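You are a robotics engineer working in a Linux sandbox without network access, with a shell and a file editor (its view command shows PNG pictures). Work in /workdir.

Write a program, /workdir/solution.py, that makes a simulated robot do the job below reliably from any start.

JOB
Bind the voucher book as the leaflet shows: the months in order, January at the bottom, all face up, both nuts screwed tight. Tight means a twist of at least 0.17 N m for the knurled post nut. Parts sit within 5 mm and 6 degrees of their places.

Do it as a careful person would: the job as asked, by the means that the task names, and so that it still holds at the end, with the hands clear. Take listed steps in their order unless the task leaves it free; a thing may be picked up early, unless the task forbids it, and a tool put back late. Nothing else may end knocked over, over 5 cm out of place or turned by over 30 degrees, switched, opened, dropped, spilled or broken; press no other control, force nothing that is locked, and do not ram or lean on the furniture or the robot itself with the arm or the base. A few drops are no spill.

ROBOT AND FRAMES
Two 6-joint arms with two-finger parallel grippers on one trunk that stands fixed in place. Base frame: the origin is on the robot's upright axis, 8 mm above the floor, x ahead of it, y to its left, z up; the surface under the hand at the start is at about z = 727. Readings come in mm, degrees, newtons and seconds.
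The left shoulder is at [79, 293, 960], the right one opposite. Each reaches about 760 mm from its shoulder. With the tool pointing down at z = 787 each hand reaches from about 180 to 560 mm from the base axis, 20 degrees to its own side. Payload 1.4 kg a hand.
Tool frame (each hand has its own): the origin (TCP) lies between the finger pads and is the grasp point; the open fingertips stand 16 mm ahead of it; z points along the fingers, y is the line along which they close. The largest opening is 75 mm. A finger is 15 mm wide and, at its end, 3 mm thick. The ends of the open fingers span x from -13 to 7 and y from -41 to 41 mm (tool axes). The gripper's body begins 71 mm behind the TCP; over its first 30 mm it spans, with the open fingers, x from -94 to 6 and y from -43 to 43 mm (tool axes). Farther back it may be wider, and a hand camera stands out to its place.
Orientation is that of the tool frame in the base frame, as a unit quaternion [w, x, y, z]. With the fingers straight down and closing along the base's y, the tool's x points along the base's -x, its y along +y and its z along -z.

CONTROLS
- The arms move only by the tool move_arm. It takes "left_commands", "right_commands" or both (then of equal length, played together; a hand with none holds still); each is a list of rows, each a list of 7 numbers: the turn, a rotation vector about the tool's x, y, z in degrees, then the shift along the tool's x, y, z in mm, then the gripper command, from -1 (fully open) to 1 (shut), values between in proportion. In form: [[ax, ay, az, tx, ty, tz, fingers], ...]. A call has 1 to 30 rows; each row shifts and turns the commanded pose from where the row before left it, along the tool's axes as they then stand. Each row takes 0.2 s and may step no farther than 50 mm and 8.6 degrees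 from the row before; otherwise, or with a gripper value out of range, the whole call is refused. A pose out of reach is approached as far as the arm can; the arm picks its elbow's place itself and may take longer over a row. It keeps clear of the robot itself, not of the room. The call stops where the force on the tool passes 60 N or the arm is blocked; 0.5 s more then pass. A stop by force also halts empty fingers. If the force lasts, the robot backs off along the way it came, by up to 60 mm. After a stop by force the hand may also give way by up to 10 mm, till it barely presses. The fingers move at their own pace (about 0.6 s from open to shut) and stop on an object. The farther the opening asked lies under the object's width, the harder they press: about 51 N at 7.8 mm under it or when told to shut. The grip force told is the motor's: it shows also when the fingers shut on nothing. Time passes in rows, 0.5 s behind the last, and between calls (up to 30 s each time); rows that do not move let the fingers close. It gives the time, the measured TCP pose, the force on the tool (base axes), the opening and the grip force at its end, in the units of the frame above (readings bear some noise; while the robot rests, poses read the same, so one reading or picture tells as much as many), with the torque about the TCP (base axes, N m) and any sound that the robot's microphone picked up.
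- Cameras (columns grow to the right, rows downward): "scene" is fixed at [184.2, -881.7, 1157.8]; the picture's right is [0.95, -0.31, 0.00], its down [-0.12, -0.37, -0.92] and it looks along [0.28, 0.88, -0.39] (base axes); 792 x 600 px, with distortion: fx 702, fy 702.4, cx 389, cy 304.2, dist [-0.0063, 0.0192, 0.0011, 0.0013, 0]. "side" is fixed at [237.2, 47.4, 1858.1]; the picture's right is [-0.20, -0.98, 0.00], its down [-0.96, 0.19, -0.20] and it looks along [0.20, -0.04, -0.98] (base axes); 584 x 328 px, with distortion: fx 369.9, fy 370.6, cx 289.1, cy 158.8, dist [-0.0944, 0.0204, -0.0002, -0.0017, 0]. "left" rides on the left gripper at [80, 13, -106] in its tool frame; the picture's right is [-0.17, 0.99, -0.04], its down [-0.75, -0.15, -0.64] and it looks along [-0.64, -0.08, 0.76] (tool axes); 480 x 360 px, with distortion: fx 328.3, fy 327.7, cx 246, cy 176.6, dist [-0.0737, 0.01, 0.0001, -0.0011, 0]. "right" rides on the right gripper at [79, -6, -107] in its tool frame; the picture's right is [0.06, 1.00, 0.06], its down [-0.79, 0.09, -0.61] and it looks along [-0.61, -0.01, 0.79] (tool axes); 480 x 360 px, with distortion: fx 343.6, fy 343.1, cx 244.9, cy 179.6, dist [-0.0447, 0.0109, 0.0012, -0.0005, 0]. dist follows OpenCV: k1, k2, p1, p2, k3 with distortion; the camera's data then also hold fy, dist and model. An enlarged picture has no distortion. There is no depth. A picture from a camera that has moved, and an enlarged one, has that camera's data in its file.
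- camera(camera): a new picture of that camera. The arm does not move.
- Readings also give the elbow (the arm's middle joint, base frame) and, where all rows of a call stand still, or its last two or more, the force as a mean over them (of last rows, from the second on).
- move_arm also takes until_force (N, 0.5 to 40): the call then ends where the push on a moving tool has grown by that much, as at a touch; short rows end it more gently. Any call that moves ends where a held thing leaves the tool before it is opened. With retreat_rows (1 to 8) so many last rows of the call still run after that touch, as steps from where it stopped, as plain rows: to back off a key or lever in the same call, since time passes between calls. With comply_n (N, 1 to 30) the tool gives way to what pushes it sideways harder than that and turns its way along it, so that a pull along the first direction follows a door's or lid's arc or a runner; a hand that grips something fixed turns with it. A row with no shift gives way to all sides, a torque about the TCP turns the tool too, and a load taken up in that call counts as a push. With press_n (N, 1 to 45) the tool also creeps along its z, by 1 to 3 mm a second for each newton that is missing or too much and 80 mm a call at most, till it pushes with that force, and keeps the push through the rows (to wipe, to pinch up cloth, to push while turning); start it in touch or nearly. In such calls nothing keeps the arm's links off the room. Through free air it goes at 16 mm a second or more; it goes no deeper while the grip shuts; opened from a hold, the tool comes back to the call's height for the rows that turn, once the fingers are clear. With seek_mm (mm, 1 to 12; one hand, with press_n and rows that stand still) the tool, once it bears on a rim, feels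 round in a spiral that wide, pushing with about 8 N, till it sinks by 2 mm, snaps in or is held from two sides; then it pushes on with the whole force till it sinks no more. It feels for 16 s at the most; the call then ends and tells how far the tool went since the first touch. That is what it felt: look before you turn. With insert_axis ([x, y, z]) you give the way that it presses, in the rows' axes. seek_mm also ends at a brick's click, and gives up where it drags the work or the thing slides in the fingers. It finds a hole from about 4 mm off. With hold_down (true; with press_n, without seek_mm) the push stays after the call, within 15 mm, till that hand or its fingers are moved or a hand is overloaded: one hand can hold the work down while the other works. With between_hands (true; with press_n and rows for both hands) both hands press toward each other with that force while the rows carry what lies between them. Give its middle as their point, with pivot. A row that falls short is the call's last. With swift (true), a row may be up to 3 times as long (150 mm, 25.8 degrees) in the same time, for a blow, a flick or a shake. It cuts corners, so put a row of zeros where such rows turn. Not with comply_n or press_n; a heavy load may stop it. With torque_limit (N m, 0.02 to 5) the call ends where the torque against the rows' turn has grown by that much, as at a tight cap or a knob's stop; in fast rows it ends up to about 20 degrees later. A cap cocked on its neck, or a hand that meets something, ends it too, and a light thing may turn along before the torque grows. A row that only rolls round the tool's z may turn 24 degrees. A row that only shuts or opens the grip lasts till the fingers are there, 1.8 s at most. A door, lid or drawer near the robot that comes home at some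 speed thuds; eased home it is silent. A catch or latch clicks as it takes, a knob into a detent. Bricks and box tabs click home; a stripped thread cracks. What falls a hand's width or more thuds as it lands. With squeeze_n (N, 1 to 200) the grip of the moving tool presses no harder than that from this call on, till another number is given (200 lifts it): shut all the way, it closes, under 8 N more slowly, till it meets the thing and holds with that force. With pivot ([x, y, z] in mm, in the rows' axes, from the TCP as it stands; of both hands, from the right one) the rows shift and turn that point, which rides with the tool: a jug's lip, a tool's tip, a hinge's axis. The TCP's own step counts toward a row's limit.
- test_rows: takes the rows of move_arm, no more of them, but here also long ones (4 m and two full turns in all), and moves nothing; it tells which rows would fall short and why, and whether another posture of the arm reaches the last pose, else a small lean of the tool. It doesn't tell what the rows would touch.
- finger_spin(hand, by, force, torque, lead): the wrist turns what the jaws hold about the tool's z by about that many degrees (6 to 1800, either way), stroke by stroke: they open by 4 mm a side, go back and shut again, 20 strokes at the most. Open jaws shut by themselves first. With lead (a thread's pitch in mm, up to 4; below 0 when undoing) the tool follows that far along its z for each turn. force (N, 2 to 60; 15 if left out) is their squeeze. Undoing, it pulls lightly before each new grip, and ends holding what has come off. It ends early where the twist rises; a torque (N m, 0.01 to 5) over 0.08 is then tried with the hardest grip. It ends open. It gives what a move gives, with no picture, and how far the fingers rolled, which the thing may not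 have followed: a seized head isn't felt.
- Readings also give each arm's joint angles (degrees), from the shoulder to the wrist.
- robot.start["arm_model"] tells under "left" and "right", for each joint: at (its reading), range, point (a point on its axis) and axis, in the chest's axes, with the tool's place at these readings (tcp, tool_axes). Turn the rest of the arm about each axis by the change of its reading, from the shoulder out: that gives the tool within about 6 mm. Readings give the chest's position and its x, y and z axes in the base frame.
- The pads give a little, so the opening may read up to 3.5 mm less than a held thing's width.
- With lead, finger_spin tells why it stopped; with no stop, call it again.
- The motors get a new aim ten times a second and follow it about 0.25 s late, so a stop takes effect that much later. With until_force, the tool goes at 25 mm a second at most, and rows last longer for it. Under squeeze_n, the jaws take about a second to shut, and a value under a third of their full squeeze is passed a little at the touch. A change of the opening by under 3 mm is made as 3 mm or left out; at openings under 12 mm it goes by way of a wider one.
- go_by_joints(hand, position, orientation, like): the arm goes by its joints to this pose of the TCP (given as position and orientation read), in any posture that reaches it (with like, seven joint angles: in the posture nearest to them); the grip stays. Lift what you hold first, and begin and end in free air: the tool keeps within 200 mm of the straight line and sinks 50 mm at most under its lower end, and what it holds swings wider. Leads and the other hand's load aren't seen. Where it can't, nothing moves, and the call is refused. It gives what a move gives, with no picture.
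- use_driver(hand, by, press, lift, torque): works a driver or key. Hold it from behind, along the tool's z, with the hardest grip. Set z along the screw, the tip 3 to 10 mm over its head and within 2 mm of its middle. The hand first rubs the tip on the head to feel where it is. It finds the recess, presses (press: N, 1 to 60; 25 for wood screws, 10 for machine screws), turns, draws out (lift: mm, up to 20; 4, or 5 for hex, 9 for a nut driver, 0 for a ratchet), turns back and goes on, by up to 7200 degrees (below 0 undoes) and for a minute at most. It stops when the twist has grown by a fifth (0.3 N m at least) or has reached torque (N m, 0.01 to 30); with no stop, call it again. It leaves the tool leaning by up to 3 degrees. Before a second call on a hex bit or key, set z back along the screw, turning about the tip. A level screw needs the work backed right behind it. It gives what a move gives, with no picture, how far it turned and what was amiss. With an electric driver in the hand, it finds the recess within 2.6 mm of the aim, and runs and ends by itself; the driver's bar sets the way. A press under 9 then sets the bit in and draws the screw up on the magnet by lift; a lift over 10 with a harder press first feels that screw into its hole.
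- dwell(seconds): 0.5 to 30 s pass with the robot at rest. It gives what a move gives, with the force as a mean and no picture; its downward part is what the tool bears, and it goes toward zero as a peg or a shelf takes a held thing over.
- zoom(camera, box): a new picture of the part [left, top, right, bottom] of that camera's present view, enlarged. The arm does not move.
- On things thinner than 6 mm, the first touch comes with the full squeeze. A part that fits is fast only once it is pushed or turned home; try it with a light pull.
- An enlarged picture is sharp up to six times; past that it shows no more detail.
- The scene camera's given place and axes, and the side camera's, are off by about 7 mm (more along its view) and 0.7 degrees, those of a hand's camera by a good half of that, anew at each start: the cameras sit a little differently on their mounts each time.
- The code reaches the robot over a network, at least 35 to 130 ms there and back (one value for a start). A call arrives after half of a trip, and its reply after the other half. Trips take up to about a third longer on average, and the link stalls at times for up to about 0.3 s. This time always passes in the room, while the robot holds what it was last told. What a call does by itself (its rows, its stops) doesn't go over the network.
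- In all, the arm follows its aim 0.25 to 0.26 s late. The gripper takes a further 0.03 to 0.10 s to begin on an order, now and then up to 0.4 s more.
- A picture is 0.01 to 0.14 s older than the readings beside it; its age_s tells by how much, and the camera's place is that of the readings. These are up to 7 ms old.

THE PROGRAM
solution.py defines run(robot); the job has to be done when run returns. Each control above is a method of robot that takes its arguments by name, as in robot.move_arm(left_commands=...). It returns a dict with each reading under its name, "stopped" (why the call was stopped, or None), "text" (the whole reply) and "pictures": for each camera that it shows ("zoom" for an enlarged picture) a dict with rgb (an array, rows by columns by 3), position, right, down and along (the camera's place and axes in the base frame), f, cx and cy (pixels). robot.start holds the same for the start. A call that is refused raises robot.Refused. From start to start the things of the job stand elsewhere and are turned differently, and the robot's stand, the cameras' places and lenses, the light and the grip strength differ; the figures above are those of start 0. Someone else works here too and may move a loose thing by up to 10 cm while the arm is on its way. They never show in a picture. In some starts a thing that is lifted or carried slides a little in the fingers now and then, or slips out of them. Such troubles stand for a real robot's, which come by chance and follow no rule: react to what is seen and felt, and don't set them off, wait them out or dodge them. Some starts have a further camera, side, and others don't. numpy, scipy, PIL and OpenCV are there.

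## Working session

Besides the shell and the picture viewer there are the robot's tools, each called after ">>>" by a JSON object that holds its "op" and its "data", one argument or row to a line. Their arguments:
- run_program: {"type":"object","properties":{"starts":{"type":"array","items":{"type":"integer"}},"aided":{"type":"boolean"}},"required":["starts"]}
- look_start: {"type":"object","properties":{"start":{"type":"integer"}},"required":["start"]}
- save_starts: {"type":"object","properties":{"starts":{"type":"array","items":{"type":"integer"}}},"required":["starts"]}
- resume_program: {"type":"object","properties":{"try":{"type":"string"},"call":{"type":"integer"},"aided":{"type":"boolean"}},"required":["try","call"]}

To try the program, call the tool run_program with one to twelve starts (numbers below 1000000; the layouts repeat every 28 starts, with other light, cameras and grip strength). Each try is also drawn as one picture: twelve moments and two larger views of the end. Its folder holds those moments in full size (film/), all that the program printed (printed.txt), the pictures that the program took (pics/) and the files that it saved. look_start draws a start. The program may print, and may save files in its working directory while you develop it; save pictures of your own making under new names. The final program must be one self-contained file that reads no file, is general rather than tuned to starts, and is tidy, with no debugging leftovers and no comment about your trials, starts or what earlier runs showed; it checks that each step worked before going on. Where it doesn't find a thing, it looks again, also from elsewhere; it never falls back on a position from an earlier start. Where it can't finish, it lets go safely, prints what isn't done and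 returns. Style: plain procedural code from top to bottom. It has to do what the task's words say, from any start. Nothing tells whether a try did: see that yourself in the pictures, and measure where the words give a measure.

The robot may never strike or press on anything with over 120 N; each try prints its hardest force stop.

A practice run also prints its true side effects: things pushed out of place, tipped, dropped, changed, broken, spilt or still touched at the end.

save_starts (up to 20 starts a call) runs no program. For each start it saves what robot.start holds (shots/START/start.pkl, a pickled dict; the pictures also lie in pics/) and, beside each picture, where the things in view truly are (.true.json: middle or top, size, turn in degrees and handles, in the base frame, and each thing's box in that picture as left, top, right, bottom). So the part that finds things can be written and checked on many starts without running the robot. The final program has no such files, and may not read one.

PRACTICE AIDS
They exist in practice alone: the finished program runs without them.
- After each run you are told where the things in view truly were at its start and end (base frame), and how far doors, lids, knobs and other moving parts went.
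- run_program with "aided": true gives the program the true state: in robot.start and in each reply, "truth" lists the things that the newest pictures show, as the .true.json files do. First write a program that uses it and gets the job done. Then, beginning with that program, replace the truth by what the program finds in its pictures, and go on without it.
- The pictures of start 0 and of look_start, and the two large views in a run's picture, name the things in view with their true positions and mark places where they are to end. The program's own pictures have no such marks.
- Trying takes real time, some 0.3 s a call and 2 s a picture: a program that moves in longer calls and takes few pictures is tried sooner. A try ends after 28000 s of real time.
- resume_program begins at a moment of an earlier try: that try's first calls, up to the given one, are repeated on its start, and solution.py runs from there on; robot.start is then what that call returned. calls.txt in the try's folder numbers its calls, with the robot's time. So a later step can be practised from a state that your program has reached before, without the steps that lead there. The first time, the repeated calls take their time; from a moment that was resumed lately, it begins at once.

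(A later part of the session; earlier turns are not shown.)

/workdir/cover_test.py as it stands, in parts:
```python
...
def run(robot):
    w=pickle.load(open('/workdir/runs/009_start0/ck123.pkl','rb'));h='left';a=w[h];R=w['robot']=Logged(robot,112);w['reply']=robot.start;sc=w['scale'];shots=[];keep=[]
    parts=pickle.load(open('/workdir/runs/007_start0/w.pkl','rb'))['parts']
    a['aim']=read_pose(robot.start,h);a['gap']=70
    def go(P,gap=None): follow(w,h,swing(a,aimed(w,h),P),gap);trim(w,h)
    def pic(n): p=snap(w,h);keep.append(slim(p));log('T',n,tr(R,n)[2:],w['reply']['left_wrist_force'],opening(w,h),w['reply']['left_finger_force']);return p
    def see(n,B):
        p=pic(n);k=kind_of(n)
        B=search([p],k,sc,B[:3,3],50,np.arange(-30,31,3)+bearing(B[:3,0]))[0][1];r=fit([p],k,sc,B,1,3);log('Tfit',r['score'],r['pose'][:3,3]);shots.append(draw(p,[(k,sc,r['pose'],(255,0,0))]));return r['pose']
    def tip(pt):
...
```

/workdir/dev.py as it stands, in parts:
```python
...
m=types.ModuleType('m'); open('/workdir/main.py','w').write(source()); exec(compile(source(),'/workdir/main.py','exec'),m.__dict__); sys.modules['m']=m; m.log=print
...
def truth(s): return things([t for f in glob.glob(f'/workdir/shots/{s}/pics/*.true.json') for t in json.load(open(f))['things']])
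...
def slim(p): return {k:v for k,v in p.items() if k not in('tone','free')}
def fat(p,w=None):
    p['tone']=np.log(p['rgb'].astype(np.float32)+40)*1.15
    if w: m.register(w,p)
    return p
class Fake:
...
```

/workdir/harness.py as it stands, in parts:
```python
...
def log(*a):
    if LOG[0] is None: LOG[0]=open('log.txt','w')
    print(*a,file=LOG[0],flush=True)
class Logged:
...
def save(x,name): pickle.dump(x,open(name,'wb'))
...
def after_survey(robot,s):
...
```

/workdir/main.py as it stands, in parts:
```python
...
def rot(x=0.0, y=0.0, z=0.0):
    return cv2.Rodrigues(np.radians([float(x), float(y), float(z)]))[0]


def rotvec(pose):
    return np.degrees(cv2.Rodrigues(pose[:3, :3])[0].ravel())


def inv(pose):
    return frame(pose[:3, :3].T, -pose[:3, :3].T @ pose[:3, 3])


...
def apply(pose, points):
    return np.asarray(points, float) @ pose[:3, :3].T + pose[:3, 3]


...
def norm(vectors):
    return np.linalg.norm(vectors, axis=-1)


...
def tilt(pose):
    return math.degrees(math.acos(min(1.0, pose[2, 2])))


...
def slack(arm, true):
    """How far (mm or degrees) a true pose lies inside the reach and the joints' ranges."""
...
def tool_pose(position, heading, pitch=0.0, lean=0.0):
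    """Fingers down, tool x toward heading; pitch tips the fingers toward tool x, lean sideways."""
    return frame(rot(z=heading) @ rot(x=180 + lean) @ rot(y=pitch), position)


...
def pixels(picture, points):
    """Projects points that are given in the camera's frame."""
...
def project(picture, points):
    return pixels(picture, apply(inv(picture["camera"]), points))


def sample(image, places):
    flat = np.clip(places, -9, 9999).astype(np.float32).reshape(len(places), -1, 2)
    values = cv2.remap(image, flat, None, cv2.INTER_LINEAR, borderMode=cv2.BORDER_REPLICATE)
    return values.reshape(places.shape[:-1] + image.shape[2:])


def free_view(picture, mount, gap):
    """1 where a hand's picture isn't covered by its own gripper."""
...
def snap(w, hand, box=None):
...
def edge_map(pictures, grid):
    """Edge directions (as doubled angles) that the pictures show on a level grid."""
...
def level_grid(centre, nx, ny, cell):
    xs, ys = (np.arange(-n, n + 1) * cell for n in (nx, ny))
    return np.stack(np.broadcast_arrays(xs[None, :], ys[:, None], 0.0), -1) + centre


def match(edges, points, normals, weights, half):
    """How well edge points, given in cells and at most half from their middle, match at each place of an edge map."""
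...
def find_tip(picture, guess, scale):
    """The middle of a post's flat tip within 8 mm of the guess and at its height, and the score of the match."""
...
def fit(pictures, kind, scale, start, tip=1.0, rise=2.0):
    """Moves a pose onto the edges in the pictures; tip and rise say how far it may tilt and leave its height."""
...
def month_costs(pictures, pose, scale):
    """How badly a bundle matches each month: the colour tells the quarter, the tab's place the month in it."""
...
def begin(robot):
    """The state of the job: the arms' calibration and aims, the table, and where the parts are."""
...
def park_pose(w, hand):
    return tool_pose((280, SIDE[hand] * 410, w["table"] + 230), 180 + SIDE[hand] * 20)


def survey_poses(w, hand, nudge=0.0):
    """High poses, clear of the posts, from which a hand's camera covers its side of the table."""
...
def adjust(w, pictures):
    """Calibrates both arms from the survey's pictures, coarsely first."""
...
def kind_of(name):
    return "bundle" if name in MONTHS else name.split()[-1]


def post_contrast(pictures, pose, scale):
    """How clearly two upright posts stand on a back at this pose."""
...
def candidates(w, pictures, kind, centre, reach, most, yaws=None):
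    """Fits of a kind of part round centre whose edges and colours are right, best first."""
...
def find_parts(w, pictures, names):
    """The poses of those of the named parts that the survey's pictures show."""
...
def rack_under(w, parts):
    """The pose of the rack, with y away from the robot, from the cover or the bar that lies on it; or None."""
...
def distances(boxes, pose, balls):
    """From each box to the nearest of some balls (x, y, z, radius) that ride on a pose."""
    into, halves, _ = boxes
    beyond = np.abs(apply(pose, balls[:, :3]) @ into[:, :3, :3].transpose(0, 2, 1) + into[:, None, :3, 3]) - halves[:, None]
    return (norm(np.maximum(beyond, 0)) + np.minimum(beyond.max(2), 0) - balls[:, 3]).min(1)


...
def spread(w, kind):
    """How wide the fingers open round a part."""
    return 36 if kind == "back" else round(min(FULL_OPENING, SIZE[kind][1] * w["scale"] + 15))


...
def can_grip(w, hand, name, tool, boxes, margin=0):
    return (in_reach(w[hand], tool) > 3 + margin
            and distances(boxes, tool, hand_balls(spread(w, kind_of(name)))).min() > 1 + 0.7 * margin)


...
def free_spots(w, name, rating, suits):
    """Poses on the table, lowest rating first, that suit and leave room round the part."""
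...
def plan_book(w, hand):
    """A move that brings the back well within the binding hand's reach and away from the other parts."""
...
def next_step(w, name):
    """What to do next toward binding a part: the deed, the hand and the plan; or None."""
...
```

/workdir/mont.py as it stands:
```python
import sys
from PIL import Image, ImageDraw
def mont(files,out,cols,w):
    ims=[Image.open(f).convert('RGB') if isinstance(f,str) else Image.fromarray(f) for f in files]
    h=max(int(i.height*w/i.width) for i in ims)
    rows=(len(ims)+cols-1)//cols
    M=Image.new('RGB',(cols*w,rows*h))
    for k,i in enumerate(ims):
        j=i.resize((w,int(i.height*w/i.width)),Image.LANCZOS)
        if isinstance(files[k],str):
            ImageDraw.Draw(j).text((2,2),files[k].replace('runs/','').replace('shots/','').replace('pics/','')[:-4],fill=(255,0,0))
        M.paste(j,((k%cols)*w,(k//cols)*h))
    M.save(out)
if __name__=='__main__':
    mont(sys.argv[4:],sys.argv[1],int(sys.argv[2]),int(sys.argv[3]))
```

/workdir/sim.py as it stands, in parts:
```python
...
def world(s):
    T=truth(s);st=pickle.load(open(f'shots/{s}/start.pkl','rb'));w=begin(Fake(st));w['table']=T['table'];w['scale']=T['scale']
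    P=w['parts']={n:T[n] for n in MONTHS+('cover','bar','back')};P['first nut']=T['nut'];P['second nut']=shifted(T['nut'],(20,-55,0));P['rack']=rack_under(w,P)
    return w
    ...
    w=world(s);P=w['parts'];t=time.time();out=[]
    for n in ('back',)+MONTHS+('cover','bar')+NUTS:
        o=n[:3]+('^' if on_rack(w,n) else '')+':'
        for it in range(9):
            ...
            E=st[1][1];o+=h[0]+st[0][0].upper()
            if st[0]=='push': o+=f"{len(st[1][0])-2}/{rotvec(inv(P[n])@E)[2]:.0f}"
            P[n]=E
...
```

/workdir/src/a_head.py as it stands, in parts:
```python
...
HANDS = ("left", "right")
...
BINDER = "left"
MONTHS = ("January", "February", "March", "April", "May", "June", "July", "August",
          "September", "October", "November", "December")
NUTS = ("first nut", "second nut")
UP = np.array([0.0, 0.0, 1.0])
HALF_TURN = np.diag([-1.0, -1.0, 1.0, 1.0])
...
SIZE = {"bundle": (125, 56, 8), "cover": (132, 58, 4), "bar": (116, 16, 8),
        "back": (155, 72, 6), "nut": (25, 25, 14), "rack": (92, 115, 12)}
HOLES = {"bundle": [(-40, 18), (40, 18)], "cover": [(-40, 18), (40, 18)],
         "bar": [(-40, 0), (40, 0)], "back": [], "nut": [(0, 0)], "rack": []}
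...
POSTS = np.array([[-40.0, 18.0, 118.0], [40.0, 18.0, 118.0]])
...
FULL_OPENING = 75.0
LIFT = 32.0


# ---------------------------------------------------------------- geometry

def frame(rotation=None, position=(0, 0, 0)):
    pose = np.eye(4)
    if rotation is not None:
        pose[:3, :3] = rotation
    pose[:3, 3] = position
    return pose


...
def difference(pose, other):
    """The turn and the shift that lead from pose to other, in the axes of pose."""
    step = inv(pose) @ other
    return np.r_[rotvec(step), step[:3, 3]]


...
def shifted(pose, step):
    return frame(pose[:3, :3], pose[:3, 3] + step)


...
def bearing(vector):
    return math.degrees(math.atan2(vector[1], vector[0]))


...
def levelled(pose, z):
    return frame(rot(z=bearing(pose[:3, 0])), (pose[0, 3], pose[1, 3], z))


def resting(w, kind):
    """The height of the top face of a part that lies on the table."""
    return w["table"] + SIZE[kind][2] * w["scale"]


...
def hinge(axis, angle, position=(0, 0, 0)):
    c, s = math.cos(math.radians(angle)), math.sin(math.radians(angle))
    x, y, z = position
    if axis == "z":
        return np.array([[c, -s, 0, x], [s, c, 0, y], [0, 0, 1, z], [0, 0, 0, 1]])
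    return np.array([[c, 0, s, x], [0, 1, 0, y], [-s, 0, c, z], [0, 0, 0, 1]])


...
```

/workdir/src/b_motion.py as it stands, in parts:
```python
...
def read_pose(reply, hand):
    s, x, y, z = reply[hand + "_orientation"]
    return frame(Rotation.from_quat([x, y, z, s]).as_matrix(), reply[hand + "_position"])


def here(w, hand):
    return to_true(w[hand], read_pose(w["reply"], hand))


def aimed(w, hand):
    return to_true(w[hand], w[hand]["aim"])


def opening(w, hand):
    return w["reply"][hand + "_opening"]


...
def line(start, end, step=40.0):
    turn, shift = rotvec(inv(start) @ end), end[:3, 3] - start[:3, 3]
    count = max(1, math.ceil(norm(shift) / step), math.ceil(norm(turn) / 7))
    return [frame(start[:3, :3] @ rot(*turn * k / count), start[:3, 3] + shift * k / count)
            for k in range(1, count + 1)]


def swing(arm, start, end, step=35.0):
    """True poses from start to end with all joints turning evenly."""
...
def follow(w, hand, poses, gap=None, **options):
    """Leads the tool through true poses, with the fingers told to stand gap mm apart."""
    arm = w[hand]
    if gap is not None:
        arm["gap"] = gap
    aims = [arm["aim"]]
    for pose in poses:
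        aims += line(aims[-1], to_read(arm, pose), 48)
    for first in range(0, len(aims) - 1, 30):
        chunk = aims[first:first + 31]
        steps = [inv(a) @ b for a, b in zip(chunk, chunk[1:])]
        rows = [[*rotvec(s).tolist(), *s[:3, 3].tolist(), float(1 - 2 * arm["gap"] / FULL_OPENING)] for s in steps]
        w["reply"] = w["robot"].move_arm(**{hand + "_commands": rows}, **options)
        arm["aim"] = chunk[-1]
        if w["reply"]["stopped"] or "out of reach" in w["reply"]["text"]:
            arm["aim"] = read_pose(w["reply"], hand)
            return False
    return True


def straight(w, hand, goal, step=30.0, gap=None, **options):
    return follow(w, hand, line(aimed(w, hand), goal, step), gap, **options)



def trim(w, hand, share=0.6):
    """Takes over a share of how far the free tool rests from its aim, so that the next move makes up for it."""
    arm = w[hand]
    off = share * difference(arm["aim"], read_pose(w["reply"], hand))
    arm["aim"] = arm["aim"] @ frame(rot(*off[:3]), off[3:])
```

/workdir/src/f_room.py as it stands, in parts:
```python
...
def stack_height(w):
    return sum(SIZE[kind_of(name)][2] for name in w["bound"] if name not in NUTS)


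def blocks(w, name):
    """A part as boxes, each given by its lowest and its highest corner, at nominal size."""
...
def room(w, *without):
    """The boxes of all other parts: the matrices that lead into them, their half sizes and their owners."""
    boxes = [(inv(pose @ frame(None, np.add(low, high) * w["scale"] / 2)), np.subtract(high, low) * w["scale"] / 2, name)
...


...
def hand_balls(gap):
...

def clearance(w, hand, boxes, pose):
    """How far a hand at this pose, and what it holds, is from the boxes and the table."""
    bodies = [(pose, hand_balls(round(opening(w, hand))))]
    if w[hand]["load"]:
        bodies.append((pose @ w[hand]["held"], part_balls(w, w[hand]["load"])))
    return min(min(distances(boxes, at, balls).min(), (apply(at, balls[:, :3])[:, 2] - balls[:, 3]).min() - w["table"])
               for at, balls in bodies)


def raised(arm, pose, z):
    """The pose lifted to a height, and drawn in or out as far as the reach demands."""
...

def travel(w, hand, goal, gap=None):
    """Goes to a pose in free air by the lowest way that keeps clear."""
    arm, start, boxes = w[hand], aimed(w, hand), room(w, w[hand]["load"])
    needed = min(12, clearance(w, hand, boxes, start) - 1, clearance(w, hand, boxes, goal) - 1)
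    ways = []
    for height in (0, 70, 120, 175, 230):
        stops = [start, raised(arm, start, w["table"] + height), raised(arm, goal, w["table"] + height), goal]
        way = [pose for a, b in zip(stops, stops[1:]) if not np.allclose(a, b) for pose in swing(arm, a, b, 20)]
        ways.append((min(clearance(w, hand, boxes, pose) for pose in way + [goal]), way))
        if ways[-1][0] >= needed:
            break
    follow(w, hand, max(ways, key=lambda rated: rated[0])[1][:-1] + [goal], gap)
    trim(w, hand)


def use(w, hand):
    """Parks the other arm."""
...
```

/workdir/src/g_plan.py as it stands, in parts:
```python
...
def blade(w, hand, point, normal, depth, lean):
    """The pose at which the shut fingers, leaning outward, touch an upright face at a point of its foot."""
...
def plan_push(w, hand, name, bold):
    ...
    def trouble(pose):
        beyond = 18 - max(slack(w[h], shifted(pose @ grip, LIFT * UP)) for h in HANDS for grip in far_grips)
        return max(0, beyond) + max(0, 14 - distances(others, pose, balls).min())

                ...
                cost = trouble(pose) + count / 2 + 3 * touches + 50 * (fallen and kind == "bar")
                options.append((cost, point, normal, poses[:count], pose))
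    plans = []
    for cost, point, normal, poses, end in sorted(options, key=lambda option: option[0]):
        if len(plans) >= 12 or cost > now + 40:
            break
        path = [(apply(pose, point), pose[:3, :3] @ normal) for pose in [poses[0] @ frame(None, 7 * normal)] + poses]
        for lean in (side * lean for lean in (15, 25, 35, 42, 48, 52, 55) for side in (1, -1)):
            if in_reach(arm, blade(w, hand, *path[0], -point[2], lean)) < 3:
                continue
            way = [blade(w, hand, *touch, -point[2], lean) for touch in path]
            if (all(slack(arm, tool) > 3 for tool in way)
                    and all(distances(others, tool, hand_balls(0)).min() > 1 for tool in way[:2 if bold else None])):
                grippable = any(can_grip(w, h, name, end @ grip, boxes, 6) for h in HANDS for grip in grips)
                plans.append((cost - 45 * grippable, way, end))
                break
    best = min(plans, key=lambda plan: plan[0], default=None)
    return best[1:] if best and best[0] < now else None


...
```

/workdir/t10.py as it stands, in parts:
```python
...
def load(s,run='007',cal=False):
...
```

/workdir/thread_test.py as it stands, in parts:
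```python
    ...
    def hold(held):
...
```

```bash
cd /workdir; python - <<'E'
s=open('src/g_plan.py').read()
s=s.replace("        return max(0, beyond) + max(0, 14 - distances(others, pose, balls).min())","""        remote = min(norm(pose[:2, 3] - w[h]["base"][:2]) for h in HANDS) - 660
        return max(0, beyond) + 4 * max(0, remote) + max(0, 14 - distances(others, pose, balls).min())""")
s=s.replace("-point[2], lean)) < 3:","-point[2], lean)) < 0:").replace("all(slack(arm, tool) > 3 for tool in way)","all(slack(arm, tool) > 0 for tool in way)")
open('src/g_plan.py','w').write(s)
s=open('sim.py').read()
s=s.replace("/{rotvec(inv(P[n])@E)[2]:.0f}\"","/{rotvec(inv(P[n])@E)[2]:.0f}>{norm((E[:3,3]-w[h]['base'])[:2]):.0f} \"")
s=s.replace("for n in ('back',)+MONTHS+('cover','bar')+NUTS:","for n in ('back',)+MONTHS+('cover','bar')+NUTS:\n        if os.environ.get('ONLY') and n[:3] not in os.environ['ONLY']+'bac': del P[n];continue")
open('sim.py','w').write(s)
E
ONLY=Febbar python sim.py 0 6 16 19; python - <<'E'
import sys; sys.path.insert(0,'/workdir')
from sim import *
w=world(0);a=w['left']
for lean in (48,52,55,58):
  print(lean,[max(d for d in range(600,780) if f(a,blade(w,'left',np.array([a['base'][0]+d,293,w['table']]),np.array([1,0,0]),7,lean))>0) for f in (slack,in_reach)])
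print(a['base'])
E
```

```text
0 4 bac:lC292,60,-120 Feb:lP5/-32>731 lP5/-38>715 lP4/27>703 lP4/18>689 lP2/-13>689 lP3/-14>671 lC bar^:lP14/0>594 rC
6 6 bac:lC328,240,-105 Feb:lP4/-25>745 lP7/-48>732 lP4/-3>727 lP3/21>720 lP3/13>709 lP9/-7>660 FAIL660 bar^:rP9/0>628 rC
16 4 bac:lC322,210,-90 Feb:lP6/39>733 lP3/20>737 lP4/29>728 lP4/-19>715 lP11/47>675 lC bar^:rP8/0>597 rC
19 2 bac:lC340,300,-120 Feb:lP6/38>716 lP8/59>696 lC bar^:rC
48 [709, 709]
52 [719, 719]
55 [720, 720]
58 [630, 630]
[ 60. 300. 960.]
```

```bash
cd /workdir; cat > t22.py <<'E'
from dev import *
from m import *
w=pickle.load(open('runs/009_start0/ck123.pkl','rb'));sc=w['scale'];print(sc,truth(0)['scale'])
K=[fat(p,w) for p in pickle.load(open('runs/017_start0/keep.pkl','rb'))]
G=tool_pose((-25,0,8.4),0,25)
for i in (4,7,10):
    p=K[i];r=fit([p],'bundle',sc,p['tool']@inv(G),4,4);r=fit([p],'bundle',sc,r['pose'],4,4);B=r['pose'];print(r['score'],r['groups'],tilt(B))
    for q,x in zip(K[i+1:i+3],(-40,40)):
        g=apply(B,np.array((x,18,0))*sc);grid=level_grid(g,80,80,.1);E=edge_map([q],grid);o=[]
        n=np.array([rot(z=a)[:,0] for a in range(0,360,5)])
        for rad in np.arange(3.3,4.3,.1):
            S=match(E,n*rad/.1,n,np.ones(len(n)),50);a,b=np.unravel_index(S.argmax(),S.shape);o.append((S.max(),rad,apply(inv(B),grid[a+50,b+50])/sc))
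        t,s=find_tip(q,g,sc);print(max(o,key=lambda e:e[0]),apply(inv(B),t)/sc,s)
for s in (0,4,12):
  for t in json.load(open(f'shots/{s}/pics/000_scene.true.json'))['things']:
    if t['name'][:3] in('jan','vou','cla','knu'): print(t['name'],t['size'],end='; ')
  print()
E
python t22.py
```

```text
0.9960185567914864 1.0
0.9764934632836318 [0.   0.99 0.95 0.98 1.   0.96] 0.8039195883718654
(np.float32(0.9408669), np.float64(3.9000000000000004), array([-40.31,  17.73,  -0.01])) [-38.06  17.     0.02] 0.3544674813747406
(np.float32(0.8661878), np.float64(3.9000000000000004), array([39.91, 17.95, -0.  ])) [37.92 17.14 -0.03] 0.4017180800437927
0.9571722077160347 [0.   0.93 0.95 0.98 1.   0.91] 0.7467371219621678
(np.float32(0.9481623), np.float64(3.9000000000000004), array([-40.41,  17.69,  -0.  ])) [-38.57  16.55  -0.02] 0.3771613538265228
(np.float32(0.9149261), np.float64(3.8000000000000003), array([39.77, 17.78, -0.  ])) [38.98 16.07 -0.02] 0.4314243793487549
0.9825742768078316 [0.   0.98 0.95 0.99 1.   1.  ] 0.6443013232600066
(np.float32(0.9457907), np.float64(3.9000000000000004), array([-40.4 ,  17.69,   0.  ])) [-40.07  18.14   0.  ] 0.456631064414978
(np.float32(0.91884613), np.float64(3.8000000000000003), array([39.69, 17.73,  0.  ])) [40.57 17.57 -0.01] 0.5622118711471558
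voucher book back [155.0, 72.0, 124.0]; january receipt bundle [137.0, 56.0, 8.0]; voucher book cover [132.0, 58.0, 4.0]; clamp bar [116.0, 16.0, 8.0]; knurled post nut [25.0, 25.0, 14.0]; 
voucher book back [144.0, 67.0, 115.0]; january receipt bundle [127.0, 52.0, 7.0]; voucher book cover [122.0, 54.0, 4.0]; clamp bar [108.0, 15.0, 7.0]; knurled post nut [23.0, 23.0, 13.0]; 
voucher book back [167.0, 78.0, 134.0]; january receipt bundle [148.0, 60.0, 9.0]; voucher book cover [142.0, 63.0, 4.0]; clamp bar [125.0, 17.0, 9.0]; knurled post nut [27.0, 27.0, 15.0]; 
```

```bash
cd /workdir; cat > src/h_look.py <<'E'

# ---------------------------------------------------------------- looking

def survey(w, nudge=0.0):
    """Pictures of the whole table from both hands."""
    pictures = []
    for hand in HANDS:
        use(w, hand)
        travel(w, hand, park_pose(w, hand), FULL_OPENING)
        for pose in survey_poses(w, hand, nudge):
            follow(w, hand, swing(w[hand], aimed(w, hand), pose) + [pose])
            pictures.append(snap(w, hand))
    return pictures


def view_pose(w, hand, pose, distance):
    """A pose from which the hand's camera looks at a part as steeply and freely as it can."""
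    arm, boxes, mount = w[hand], room(w), w[hand]["mount"]
    focus = apply(mount, np.array([0, -0.17, 1]) * distance)
    free = free_view(arm["lens"], mount, FULL_OPENING)
    ring = apply(pose, [(x, y, 0) for x in (-62, -30, 0, 30, 72) for y in (-28, 0, 28)])
    inward, options = bearing(arm["base"] - pose[:3, 3]), []
    for turn, pitch, lean in itertools.product(range(-120, 121, 20), (30, 15, 0, -15), range(0, 51, 10)):
        tool = tool_pose(pose[:3, 3], inward + turn, 0, math.copysign(lean, turn)) @ frame(rot(y=pitch)) @ frame(None, -focus)
        camera = tool @ mount
        slant = math.degrees(math.acos((camera[2, 3] - pose[2, 3]) / norm(camera[:3, 3] - pose[:3, 3])))
        hidden = 1 - sample(free, pixels(arm["lens"], apply(inv(camera), ring))).mean()
        options.append((max(slant, 12) + 60 * hidden + 0.06 * norm(rotvec(inv(tool) @ aimed(w, hand))), tool))
    for _, tool in sorted(options, key=lambda option: option[0]):
        if slack(arm, tool) > 4 and clearance(w, hand, boxes, tool, FULL_OPENING) > 18:
            return tool
    return park_pose(w, hand) if distance > 400 else view_pose(w, hand, pose, distance + 50)


def recognise(w, pictures, name, reach, turn=None):
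    """Looks for a part in the pictures, round its last place, and notes its pose if it is there."""
    kind, last = kind_of(name), w["parts"][name]
    yaws = None if turn is None or kind == "nut" else bearing(last[:3, 0]) + np.arange(-turn, turn + 1, 3)
    heights = [last[2, 3]] + [resting(w, kind) + lift for lift in (-3, 10) if abs(resting(w, kind) + lift - last[2, 3]) > 5]
    others = [pose[:2, 3] for other, pose in w["parts"].items() if other != name and kind_of(other) == kind]
    for z in heights:
        for found in candidates(w, pictures, kind, (*last[:2, 3], z), reach, 5, yaws):
            pose = found["pose"]
            if found["score"] < 0.7 and len(pictures) == 1 or any(norm(pose[:2, 3] - other) < 18 for other in others):
                continue
            if kind == "bundle":
                costs = month_costs(found["pictures"], pose, w["scale"])
                unmoved = norm(pose[:2, 3] - last[:2, 3]) < 25
                if costs[MONTHS.index(name)] > min(costs.min(), 2.5) + unmoved:
                    continue
            log("SEEN", name, round(found["score"], 2), difference(last, pose))
            w["parts"][name] = pose
            return True
    return False


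def wide_views(w, hand, pose):
    """Pictures of the surroundings of a pose, one after the other."""
    for step in ((0, 0, 0), (-50, 80, 0), (50, 80, 0), (50, -80, 0), (-50, -80, 0)):
        travel(w, hand, view_pose(w, hand, shifted(pose, step), 300), FULL_OPENING)
        yield snap(w, hand)


def look(w, hand, name, tool=None):
    """Finds a loose part from close by; if it has gone, searches round its place and then the whole table."""
    use(w, hand)
    for _ in range(3):
        last = w["parts"][name]
        travel(w, hand, view_pose(w, hand, last, 195) if tool is None else tool, FULL_OPENING)
        close, tool = [snap(w, hand)], None
        if recognise(w, close, name, 40, 24) or recognise(w, close, name, 130):
            if norm(w["parts"][name][:3, 3] - last[:3, 3]) < 35:
                return
        elif not any(recognise(w, [picture], name, 190) for picture in wide_views(w, hand, last)):
            w["parts"].update(find_parts(w, survey(w), [part for part in w["parts"] if part != "back"]))
            break
    raise RuntimeError(f"{name} wasn't where it had been")


def topmost(w):
    """The kind of the part on top of the book, and its pose."""
    layers = ["back"] + [name for name in w["bound"] if name not in NUTS]
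    return kind_of(layers[-1]), shifted(w["parts"]["back"], stack_height(w) * w["scale"] * UP)


def look_at_book(w):
    """Finds the book by the part on top of it."""
    use(w, BINDER)
    for _ in range(3):
        kind, top = topmost(w)
        travel(w, BINDER, view_pose(w, BINDER, top, 300 - stack_height(w)), FULL_OPENING)
        for picture in itertools.chain([snap(w, BINDER)], wide_views(w, BINDER, top)):
            found = [result["pose"] for result in candidates(w, [picture], kind, top[:3, 3], 130, 5)
                     if result["score"] > 0.7 and post_contrast([picture], levelled(result["pose"], resting(w, "back")), w["scale"]) > 0.03]
            if found:
                pose = min(found, key=lambda pose: norm(pose[:3, 3] - top[:3, 3]))
                log("BOOK", difference(top, pose))
                w["parts"]["back"] = levelled(pose, pose[2, 3] - stack_height(w) * w["scale"])
                if norm(pose[:3, 3] - top[:3, 3]) < 30:
                    return
                break
    raise RuntimeError("the book isn't to be seen")

E
cat > src/i_act.py <<'E'

# ---------------------------------------------------------------- moving parts on the table

def holds(w, hand, name):
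    width = 5.7 if name == "back" else SIZE[kind_of(name)][1]
    return -4.5 < opening(w, hand) - width * w["scale"] < 3


def pick(w, hand, name, grip):
    arm, kind, tool = w[hand], kind_of(name), w["parts"][name] @ grip
    travel(w, hand, shifted(tool, LIFT * UP), spread(w, kind))
    straight(w, hand, shifted(tool, 14 * UP))
    trim(w, hand)
    straight(w, hand, shifted(tool, -DIG[kind] * UP), 6)
    follow(w, hand, [aimed(w, hand)] * 3, 0, squeeze_n=SQUEEZE[kind])
    if not holds(w, hand, name):
        follow(w, hand, [aimed(w, hand)] * 2, spread(w, kind))
        raise RuntimeError(f"the fingers missed {name}")
    arm.update(load=name, held=inv(grip))
    straight(w, hand, shifted(tool, LIFT * UP), 12)


def let_go(w, hand):
    """Opens the fingers and notes where that leaves the part."""
    arm, name = w[hand], w[hand]["load"]
    w["parts"][name], arm["load"] = levelled(here(w, hand) @ arm["held"], resting(w, kind_of(name))), None
    follow(w, hand, [aimed(w, hand)] * 3, spread(w, kind_of(name)))


def rise(w, hand, height=LIFT):
    straight(w, hand, raised(w[hand], aimed(w, hand), aimed(w, hand)[2, 3] + height), 20)


def put(w, hand, spot):
    tool = spot @ inv(w[hand]["held"])
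    travel(w, hand, shifted(tool, LIFT * UP))
    straight(w, hand, tool, 8)
    let_go(w, hand)
    rise(w, hand)


def carry(w, hand, name, grip, spot):
    pick(w, hand, name, grip)
    put(w, hand, spot)


def push(w, hand, name, way, end):
    travel(w, hand, shifted(way[0], LIFT * UP), 0)
    straight(w, hand, shifted(way[0], 14 * UP))
    trim(w, hand)
    w["parts"][name] = end
    follow(w, hand, line(aimed(w, hand), way[0], 6) + way + way[-1:])
    straight(w, hand, shifted(way[-1], 0.4 * (way[-2] - way[-1])[:3, 3] + 6 * UP))
    rise(w, hand)


# ---------------------------------------------------------------- binding

def see_load(w):
    """Measures how the part sits in the binding hand."""
    arm, picture = w[BINDER], snap(w, BINDER)
    kind, results = kind_of(arm["load"]), []
    for slide, turn in ((0, 0), (-7, 0), (7, 0), (0, 12), (0, -12), (-14, 0), (14, 0)):
        result = {"pose": picture["tool"] @ arm["held"] @ frame(rot(y=turn), (slide, 0, 0))}
        for _ in range(2):
            result = fit([picture], kind, w["scale"], result["pose"], 4, 4)
        results.append((min(result["score"], result["groups"][4:].max()), result["pose"]))
        if results[-1][0] > 0.85:
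            break
    score, pose = max(results, key=lambda rated: rated[0])
    log("HELD", round(score, 2), difference(picture["tool"] @ arm["held"], pose))
    if score < 0.6:
        raise RuntimeError(f"{arm['load']} sits badly in the fingers")
    arm["held"] = inv(picture["tool"]) @ pose
    return picture


def post_tips(w):
    return apply(w["parts"]["back"], POSTS * w["scale"])


def seat(w, kind, height):
    """The pose of a part whose holes are in line with the posts, with its underside at a height over their tips."""
    book, scale = w["parts"]["back"], w["scale"]
    return book @ frame(None, (0, (POSTS[0, 1] - HOLES[kind][0][1]) * scale, (POSTS[0, 2] + SIZE[kind][2]) * scale + height))


def peek_pose(w):
    """The pose nearest to threading from which both tips show past the fingers and the held part."""
    arm, name = w[BINDER], w[BINDER]["load"]
    free = free_view(arm["lens"], arm["mount"], opening(w, BINDER))
    for low, high in blocks(w, name):
        box = apply(inv(arm["mount"]) @ arm["held"], np.array(list(itertools.product(*zip(low, high)))) * w["scale"])
        cv2.fillConvexPoly(free, cv2.convexHull(pixels(arm["lens"], box).round().astype(np.int32)), 0)
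    rings = np.array([tip + 7 * rot(z=angle)[:, 0] for tip in post_tips(w) for angle in range(0, 360, 45)])
    steps = [hinge("z", turn, (x, y, 0)) for turn in range(-25, 11, 5) for x in range(-60, 61, 6) for y in range(-70, 31, 5)]
    for step in sorted(steps, key=lambda step: norm(apply(step, POSTS) - POSTS).sum()):
        tool = seat(w, kind_of(name), 12) @ step @ inv(arm["held"])
        if sample(free, pixels(arm["lens"], apply(inv(tool @ arm["mount"]), rings))).min() > 0.9 and slack(arm, tool) > 0:
            return tool
    raise RuntimeError("the posts can't be seen past the part")


def close_up(w, picture, point):
    """An enlarged picture round a point that the binding hand's camera sees."""
    half = np.array([60, 45])
    middle = np.clip(project(picture, point), half, picture["rgb"].shape[1::-1] - half)
    return snap(w, BINDER, (*middle - half, *middle + half))


def see_tips(w, picture):
    """Corrects the book's pose from the tips of its posts."""
    found = [find_tip(close_up(w, picture, guess), guess, w["scale"]) for guess in post_tips(w)]
    (near, far), scores = zip(*found)
    log("TIPS", np.array([near, far] - post_tips(w))[:, :2].ravel(), np.array(scores), round(norm(far - near) / w["scale"], 1))
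    if min(scores) < 0.27 or abs(norm(far - near) / w["scale"] - 80) > 3:
        return False
    w["parts"]["back"] = hinge("z", bearing(far - near), (near + far) / 2) @ frame(None, -POSTS.mean(0) * w["scale"])
    return True


def hole_offsets(w):
    """Where the lower ends of the held part's holes are, from the tips of the posts."""
    kind = kind_of(w[BINDER]["load"])
    holes = np.array([(x, y, -SIZE[kind][2]) for x, y in HOLES[kind]]) * w["scale"]
    return apply(here(w, BINDER) @ w[BINDER]["held"], holes) - post_tips(w)


def feel_down(w, tool, depth, radius):
    """Lowers the tool in small circles, so that a hole that is a little off finds its post."""
    circles = [shifted(tool, radius * math.sin(math.pi * share) ** 0.5 * rot(z=900 * share)[:, 0] - depth * share * UP)
               for share in np.linspace(0.05, 0.999, 18)]
    follow(w, BINDER, circles)


def thread(w, name):
    """Brings the holes of the held part over both posts; tells whether that worked."""
    arm, kind = w[BINDER], kind_of(name)
    travel(w, BINDER, shifted(peek_pose(w), 16 * UP))
    for attempt in range(4):
        if attempt == 0:
            see_load(w)
        straight(w, BINDER, peek_pose(w), 15)
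        trim(w, BINDER)
        if not see_tips(w, see_load(w)):
            return False
        for height in (7, 4, 2):
            straight(w, BINDER, seat(w, kind, height) @ inv(arm["held"]), 15)
            trim(w, BINDER, 0.5)
        log("OVER", hole_offsets(w).ravel())
        feel_down(w, seat(w, kind, 1.5) @ inv(arm["held"]), 6, 1.2 + 0.5 * attempt)
        see_load(w)
        log("DOWN", hole_offsets(w).ravel())
        if hole_offsets(w)[:, 2].max() < -1.5:
            straight(w, BINDER, seat(w, kind, -10) @ inv(arm["held"]), 2)
            see_load(w)
            log("DEEP", hole_offsets(w).ravel())
            if hole_offsets(w)[:, 2].max() < -5:
                return True
        straight(w, BINDER, shifted(aimed(w, BINDER), (12 - hole_offsets(w)[:, 2].min()) * UP), 5)
    return False


def lies_on_book(w, picture, name):
    """Whether the picture shows the part flat on the stack with its holes on the posts."""
    kind = kind_of(name)
    place = seat(w, kind, (stack_height(w) - POSTS[0, 2]) * w["scale"])
    for found in candidates(w, [picture], kind, place[:3, 3], 12, 1, bearing(place[:3, 0]) + np.arange(-6, 7, 2)):
        log("LIES", name, round(found["score"], 2), difference(place, found["pose"]))
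        right = kind != "bundle" or np.ptp(costs := month_costs([picture], found["pose"], w["scale"])) == 0 or MONTHS[costs.argmin()] == name
        return right and found["score"] > 0.7 and abs(found["pose"][2, 3] - place[2, 3]) < 5 and tilt(found["pose"]) < 4
    return False


def lay_on(w, name):
    """Threads the held part, leads it down the posts, lets go and checks that it lies on the stack."""
    arm, kind = w[BINDER], kind_of(name)
    if not thread(w, name):
        raise RuntimeError(f"{name} didn't go on the posts")
    depth = min((POSTS[0, 2] - stack_height(w)) * w["scale"] - 4, 62)
    straight(w, BINDER, seat(w, kind, -depth) @ inv(arm["held"]), 6)
    let_go(w, BINDER)
    rise(w, BINDER, depth + 22)
    if not lies_on_book(w, snap(w, BINDER), name):
        raise RuntimeError(f"{name} doesn't lie on the stack")

E
cat > src/j_run.py <<'E'

# ---------------------------------------------------------------- the job

def prepare(w):
    """Calibrates the arms and finds the parts; tells whether all were found."""
    names, pictures = ("back",) + ORDER, []
    for nudge in (0, 25):
        pictures += survey(w, nudge)
        if adjust(w, pictures):
            w["parts"] = find_parts(w, pictures, names)
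        if len(w["parts"]) == len(names):
            break
    rack = rack_under(w, w["parts"])
    if rack is not None:
        w["parts"]["rack"] = rack
    return all(name in w["parts"] for name in names)


def place_book(w):
    hand = next(hand for hand in HANDS if plan_book(w, hand))
    look(w, hand, "back")
    carry(w, hand, "back", *plan_book(w, hand))
    look_at_book(w)


def advance(w, name):
    """Takes the next step toward binding a part, after a fresh look at it."""
    deed, hand, plan = next_step(w, name)
    above = shifted(w["parts"][name] @ plan[0], 55 * UP) if deed == "bind" else None
    look(w, hand, name, above)
    deed, doer, plan = next_step(w, name)
    log("STEP", name, deed, doer)
    if doer != hand:
        return
    if deed == "push":
        push(w, hand, name, *plan)
    elif deed == "carry":
        carry(w, hand, name, *plan)
    else:
        pick(w, hand, name, *plan)
        lay_on(w, name)
        del w["parts"][name]
        w["bound"].append(name)
E
python - <<'E'
s=open('src/a_head.py').read()
s=s.replace('UP = np.array','ORDER = MONTHS + ("cover", "bar") + NUTS\nUP = np.array').replace("LIFT = 32.0\n",'''LIFT = 32.0
SQUEEZE = {"bundle": 7, "cover": 12, "bar": 30, "nut": 15, "back": 200}
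DIG = {"bundle": 3, "cover": 3, "bar": 2, "nut": 0, "back": 0}
''');open('src/a_head.py','w').write(s)
s=open('src/f_room.py').read()
s=s.replace("def clearance(w, hand, boxes, pose):","def clearance(w, hand, boxes, pose, gap):").replace("hand_balls(round(opening(w, hand)))","hand_balls(round(gap))")
s=s.replace("    needed = min(12, clearance(w, hand, boxes, start) - 1, clearance(w, hand, boxes, goal) - 1)\n","""    gaps = (opening(w, hand), opening(w, hand) if gap is None else gap)
    needed = min(12, clearance(w, hand, boxes, start, gaps[0]) - 1, clearance(w, hand, boxes, goal, gaps[1]) - 1)
""").replace("min(clearance(w, hand, boxes, pose) for pose in way + [goal])","min(clearance(w, hand, boxes, pose, gaps[1]) for pose in way + [goal])")
open('src/f_room.py','w').write(s)
s=open('src/b_motion.py').read()
s=s.replace('''            arm["aim"] = read_pose(w["reply"], hand)
            return False
    return True
''','''            arm["aim"] = read_pose(w["reply"], hand)
        if w["reply"]["stopped"]:
            raise RuntimeError(w["reply"]["stopped"])
        if arm["load"] and not holds(w, hand, arm["load"]):
            raise RuntimeError(f"{arm['load']} slipped")
''').replace("    return follow(w, hand, line","    follow(w, hand, line").replace("\n\n\n\ndef trim","\n\n\ndef trim")
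open('src/b_motion.py','w').write(s)
E
grep -h -o "[^.]*out of reach[^.]*\." runs/*/log.txt runs/*/printed.txt | head -3; grep -h -o "stopped in.*" runs/*/log.txt | cut -c1-300 | sort | uniq | head
```

```text
1  {'left hand out of reach, approached as far as the arm can': 'row 15 (row 15: joint 6 at its end (1 is at the shoulder); short by 6.
1  {'left hand out of reach, approached as far as the arm can': 'row 1 (row 1: joint 6 at its end (1 is at the shoulder); short by 17.
0  {'left hand out of reach, approached as far as the arm can': "row 3 (row 3: the arm can't take that pose from this posture; short by 9.
stopped in row 1 (left hand): the force on the tool changed by as much as was asked; the commanded pose now lies on the row's line, as far along as the tool got {"left joints allow a turn about the tool's z of": [230.0, -10.0], 'stopped in row 1 (left hand)': "the force on the tool changed by as muc
stopped in row 1 (left hand): the force on the tool changed by as much as was asked; the commanded pose now lies on the row's line, as far along as the tool got"]
stopped in row 1 (left hand): the force on the tool passed its limit at 60 N (the readings are from after the stop); the commanded pose is now the measured one {'stops so far': '1, the hardest at 60 N'}
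stopped in row 1 (left hand): the held thing left the tool; the commanded pose is now the measured one 
stopped in row 5 (left hand): the held thing left the tool; the commanded pose is now the measured one 
stopped in row 6 (left hand): the held thing left the tool; the commanded pose is now the measured one 
```

```bash
cd /workdir; cat >> src/j_run.py <<'E'


def free_hands(w):
    """After a mishap: lifts the hands clear and puts down what they still hold."""
    for hand in HANDS:
        arm = w[hand]
        if arm["load"] and not holds(w, hand, arm["load"]):
            let_go(w, hand)
        near_posts = norm(aimed(w, hand)[:2, 3] - w["parts"]["back"][:2, 3]) < 80
        rise(w, hand, max(0, w["table"] + (175 if near_posts else 70) - aimed(w, hand)[2, 3]))
        if arm["load"]:
            name, grip, now = arm["load"], inv(arm["held"]), aimed(w, hand) @ arm["held"]
            boxes = room(w, name)
            put(w, hand, next(free_spots(w, name, lambda spot: norm(difference(now, spot)),
                                         lambda spot: can_grip(w, hand, name, spot @ grip, boxes, 10))))


def bind(w, name):
    for _ in range(14):
        checkpoint(w, name)
        try:
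            advance(w, name)
        except RuntimeError as mishap:
            log("MISHAP", mishap)
            free_hands(w)
        if name in w["bound"]:
            return True
    return False
E
cat >> harness.py <<'E'
def checkpoint(w,name):
    R=w['robot'];log('CK',R.n,name,round(time.time()-T0));save({k:v for k,v in w.items() if k not in('robot','reply')},f'ck{R.n}.pkl')
T0=time.time()
m.checkpoint=checkpoint
if not hasattr(m,'snap0'):
    m.snap0=m.snap
    def snap(w,hand,box=None):
        p=m.snap0(w,hand,box);os.makedirs('p',exist_ok=True);q=slim(p);q['n']=w['robot'].n;save(q,f"p/{q['n']}.pkl");return p
    m.snap=snap
def from_ck(robot,run,n):
    w=pickle.load(open(glob.glob(f'/workdir/runs/{run}*/ck{n}.pkl')[0],'rb'));w['robot']=Logged(robot,n);w['reply']=robot.start;return w
def surveyed(robot,s):
    w,pics,T=after_survey(robot,s);st=pickle.load(open(f'/workdir/runs/007_start{s}/survey.pkl','rb'))[0];w0=m.begin(Fake(st))
    for h in m.HANDS: w[h]={**w0[h],**w[h]}
    w['bound']=[];w['parts']['rack']=m.rack_under(w,w['parts']);return w
E
cat > solution.py <<'E'
import sys; sys.path.insert(0,'/workdir')
from harness import *
def run(robot):
    w=surveyed(robot,0)
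    m.place_book(w)
    for n in m.MONTHS[:4]:
        if not m.bind(w,n): break
E
cat > S <<'E'
#!/bin/bash
d=$(ls -d /workdir/runs/* | tail -1); [ -n "$1" ] && d=$(ls -d /workdir/runs/$1 | tail -1)
sed 's/  */ /g; s/\[ /[/g' $d/log.txt | grep -E "^[A-Z]|stopped|out of reach|sound|heard" | cut -c1-${W:-170}
E
cat > P <<'E'
#!/usr/bin/env python
import sys; sys.path.insert(0,'/workdir')
import glob,pickle,cv2,os
from mont import mont
d=sorted(glob.glob('/workdir/runs/'+sys.argv[1]))[-1];ns=[]
for a in sys.argv[2].split(','):
    a=a.split('-');ns+=range(int(a[0]),int(a[-1])+1)
ims=[]
for n in ns:
    if os.path.exists(f'{d}/p/{n}.pkl'):
        im=pickle.load(open(f'{d}/p/{n}.pkl','rb'))['rgb'].copy();cv2.putText(im,str(n),(5,25),0,.9,(255,0,0),2);ims.append(im)
mont(ims,'/workdir/v/a.jpg',int(sys.argv[3]) if len(sys.argv)>3 else 5,int(sys.argv[4]) if len(sys.argv)>4 else 300)
E
chmod +x S P; df -h /workdir | tail -1
```

```text
/dev/vda        252G  2.1G   80G   3% /
```

>>> {"op": "resume_program", "data": {
  "try": "007_start0",
  "call": 72,
  "aided": true
}}

```text
start 0: the program crashed; ended at 371 s after 139 calls; force stops 0; side effects: none; picture: runs/022_start0/film.png
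truly, at the start (base frame, mm): voucher book back middle [532.0, 39.0, 789.0], turned -81.0 degrees; january receipt bundle middle [549.0, -152.0, 731.0], turned -89.0 degrees; february receipt bundle middle [784.0, 309.0, 731.0], turned -117.0 degrees; march receipt bundle middle [374.0, -357.0, 731.0], turned -118.0 degrees; april receipt bundle middle [525.0, 247.0, 731.0], turned -89.0 degrees; may receipt bundle middle [635.0, -344.0, 731.0], turned -99.0 degrees; june receipt bundle middle [460.0, 419.0, 731.0], turned -87.0 degrees; july receipt bundle middle [333.0, -126.0, 731.0], turned -65.0 degrees; august receipt bundle middle [661.0, 198.0, 731.0], turned -92.0 degrees; september receipt bundle middle [392.0, 225.0, 731.0], turned -82.0 degrees; october receipt bundle middle [515.0, -381.0, 731.0], turned -122.0 degrees; november receipt bundle middle [652.0, 400.0, 731.0], turned -86.0 degrees; december receipt bundle middle [656.0, -147.0, 731.0], turned -88.0 degrees; voucher book cover middle [644.0, 3.0, 741.0], turned 98.0 degrees; clamp bar middle [711.0, 19.0, 743.0], turned -85.0 degrees; knurled post nut middle [400.0, 37.0, 734.0], turned -120.0 degrees
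truly, at the end (base frame, mm): voucher book back middle [302.0, 47.0, 789.0], turned -123.0 degrees; january receipt bundle middle [305.0, 48.0, 738.0], turned -123.0 degrees; february receipt bundle middle [307.0, 48.0, 746.0], turned -123.0 degrees; march receipt bundle middle [374.0, -357.0, 731.0], turned -118.0 degrees; april receipt bundle middle [525.0, 247.0, 731.0], turned -89.0 degrees; may receipt bundle middle [635.0, -344.0, 731.0], turned -99.0 degrees; june receipt bundle middle [460.0, 419.0, 731.0], turned -87.0 degrees; july receipt bundle middle [333.0, -126.0, 731.0], turned -65.0 degrees; august receipt bundle middle [661.0, 198.0, 731.0], turned -92.0 degrees; september receipt bundle middle [392.0, 225.0, 731.0], turned -82.0 degrees; october receipt bundle middle [515.0, -381.0, 731.0], turned -122.0 degrees; november receipt bundle middle [652.0, 400.0, 731.0], turned -86.0 degrees; december receipt bundle middle [656.0, -147.0, 731.0], turned -88.0 degrees; voucher book cover middle [644.0, 3.0, 741.0], turned 98.0 degrees; clamp bar middle [711.0, 19.0, 743.0], turned -85.0 degrees; knurled post nut middle [400.0, 37.0, 734.0], turned -120.0 degrees
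Traceback (most recent call last):
  File "solution.py", line 7, in run
    if not m.bind(w,n): break
           ~~~~~~^^^^^
  File "/workdir/main.py", line 1429, in bind
    advance(w, name)
    ~~~~~~~^^^^^^^^^
  File "/workdir/main.py", line 1392, in advance
    deed, hand, plan = next_step(w, name)
    ^^^^^^^^^^^^^^^^
TypeError: cannot unpack non-iterable NoneType object
```

```bash
cd /workdir; ./S
```

```text
SEEN back 0.93 [0.51 -0.36 0.26 -1.85 0.68 -3.09]
BOOK [0.09 -0.44 -0.95 2.8 0.23 3.33]
CK 86 January 32
SEEN January 0.99 [0.65 0.14 0.25 -2.24 0.94 -0.86]
STEP January carry right
 #94 t=158.7 move_arm r n=3 p=[548.6, -146.2, 771.8] F=[-0.1, 0.0, -0.8] M=[-0.04, 0.0, 0.0] gap=46.9 grip=0.1 stopped in row 3 (right hand): the held thing left the tool
MISHAP stopped in row 3 (right hand): the held thing left the tool; the commanded pose is now the measured one
CK 97 January 54
SEEN January 0.99 [0.2 0.07 -0.46 1.7 0.2 -0.09]
STEP January carry right
CK 108 January 74
SEEN January 0.98 [0.12 0.73 0. -4.33 -2.71 0.11]
STEP January bind left
HELD 0.99 [0.06 1.6 0.04 0.11 0.1 0.97]
HELD 0.97 [0.04 -0.44 -0.19 -0.25 0.06 -0.01]
TIPS [3.04 3.04 3.36 3.04] [0.57 0.55] 79.8
OVER [0.1 -0.07 2.84 0.1 -0.07 2.79]
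HELD 0.98 [-0.56 0.64 0.32 0.36 -0.07 0.26]
DOWN [-0.01 0.05 -3.86 0.72 -0.38 -4.65]
HELD 0.99 [0.28 0.09 -0.04 0.05 -0.01 -0.05]
DEEP [0.55 -0.4 -10.89 1.02 -0.68 -10.73]
LIES January 0.92 [0.11 -0.07 -0.01 0.23 0.29 0.45]
CK 136 February 142
SEEN February 0.99 [-0.5 -0.28 0.72 -6.03 -1.55 1.87]
STEP February push left
CK 145 February 162
SEEN February 0.95 [-0.43 -0.1 23.03 -1.55 10.04 -1.06]
STEP February push left
CK 153 February 179
SEEN February 0.99 [0.03 -0.99 18.31 7.51 -14.4 -4.22]
STEP February carry left
CK 164 February 205
SEEN February 0.97 [-0.2 -0.21 1.25 -13.35 -2.28 -2.55]
STEP February carry left
CK 175 February 223
SEEN February 0.99 [-0.19 0.11 -0.2 -0.46 -0.45 -1.04]
STEP February bind left
HELD 0.99 [0.18 1.47 0.38 -0.86 0.13 -0.1 ]
HELD 0.92 [-0.32 -0.25 0.01 -0.07 -0.05 0.23]
TIPS [0.8 0. 0.96 0. ] [0.7 0.77] 79.9
OVER [-0.05 0.4 1.48 -0.03 0.39 1.84]
HELD 0.93 [-0.9 3.23 0.47 0.58 0.02 1.74]
DOWN [-0.32 -0.62 -0.1 -0.26 -0.53 -4.14]
HELD 0.93 [0.63 -1.94 -0.43 -0.36 0.01 -1.31]
TIPS [0.48 0.16 0.32 0.32] [0.68 0.75] 79.9
OVER [0.36 0.18 2.81 0.39 0.17 2.83]
HELD 0.99 [0.22 0.21 0.06 0.04 0.01 -0.12]
DOWN [-1.43 -0.94 -5.11 -1.46 -0.93 -5.37]
HELD 0.98 [0.13 -0.02 -0.03 -0.05 0.01 -0.06]
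DEEP [-0.2 -1.08 -9.27 -0.22 -1.07 -9.56]
LIES February 0.91 [0.1 0. -0.07 1.7 -0.79 0.85]
MISHAP February doesn't lie on the stack
CK 211 February 282
```

```bash
cd /workdir; wc -l src/*.py; ls runs | tail -3; ./P 022* 84-112,134-178,210 5 340; ./L | sed -n '/#88 /,/#96 /p' | cut -c1-150
```

```text
  180 src/a_head.py
   75 src/b_motion.py
  274 src/c_vision.py
  137 src/d_survey.py
   92 src/e_parts.py
   97 src/f_room.py
  220 src/g_plan.py
  103 src/h_look.py
  186 src/i_act.py
   71 src/j_run.py
 1435 total
020_start0
021_start0
022_start0
 #88 t=149.6 r n=24 p=[545.6, -171.9, 796.0] F=[-3.5, -0.4, 0.2]  gap=74.9 grip=0.0 
SEEN January 0.99 [ 0.65 0.14 0.25 -2.24 0.94 -0.86]
STEP January carry right
 #90 t=152.6 r n=6 p=[549.2, -144.5, 775.1] F=[-6.6, -1.6, 0.0]  gap=71.0 grip=0.1 
 #91 t=153.5 r n=1 p=[547.7, -146.9, 757.5] F=[0.6, 1.0, 0.1]  gap=71.0 grip=0.0 
 #92 t=154.7 r n=3 p=[548.8, -145.7, 742.1] F=[4.0, -1.2, 5.7]  gap=71.0 grip=0.0 
 #93 t=157.2 r n=3 {'squeeze_n': 7} p=[544.0, -146.0, 741.5] F=[-0.54, -0.7, 4.22]  gap=54.5 grip=7.5 
 #94 t=158.7 r n=3 p=[548.6, -146.2, 771.8] F=[-0.1, 0.0, -0.8]  gap=46.9 grip=0.1 stopped in row 3 (right hand): the held thing left the tool; the co
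MISHAP stopped in row 3 (right hand): the held thing left the tool; the commanded pose is now the measured one
 #95 t=159.9 l n=1 p=[301.2, 410.3, 958.0] F=[0.17, -0.02, -0.1]  gap=74.9 grip=0.0 
 #96 t=161.5 r n=3 p=[547.5, -146.3, 770.9] F=[1.61, 0.28, -0.13]  gap=71.0 grip=0.1 
```

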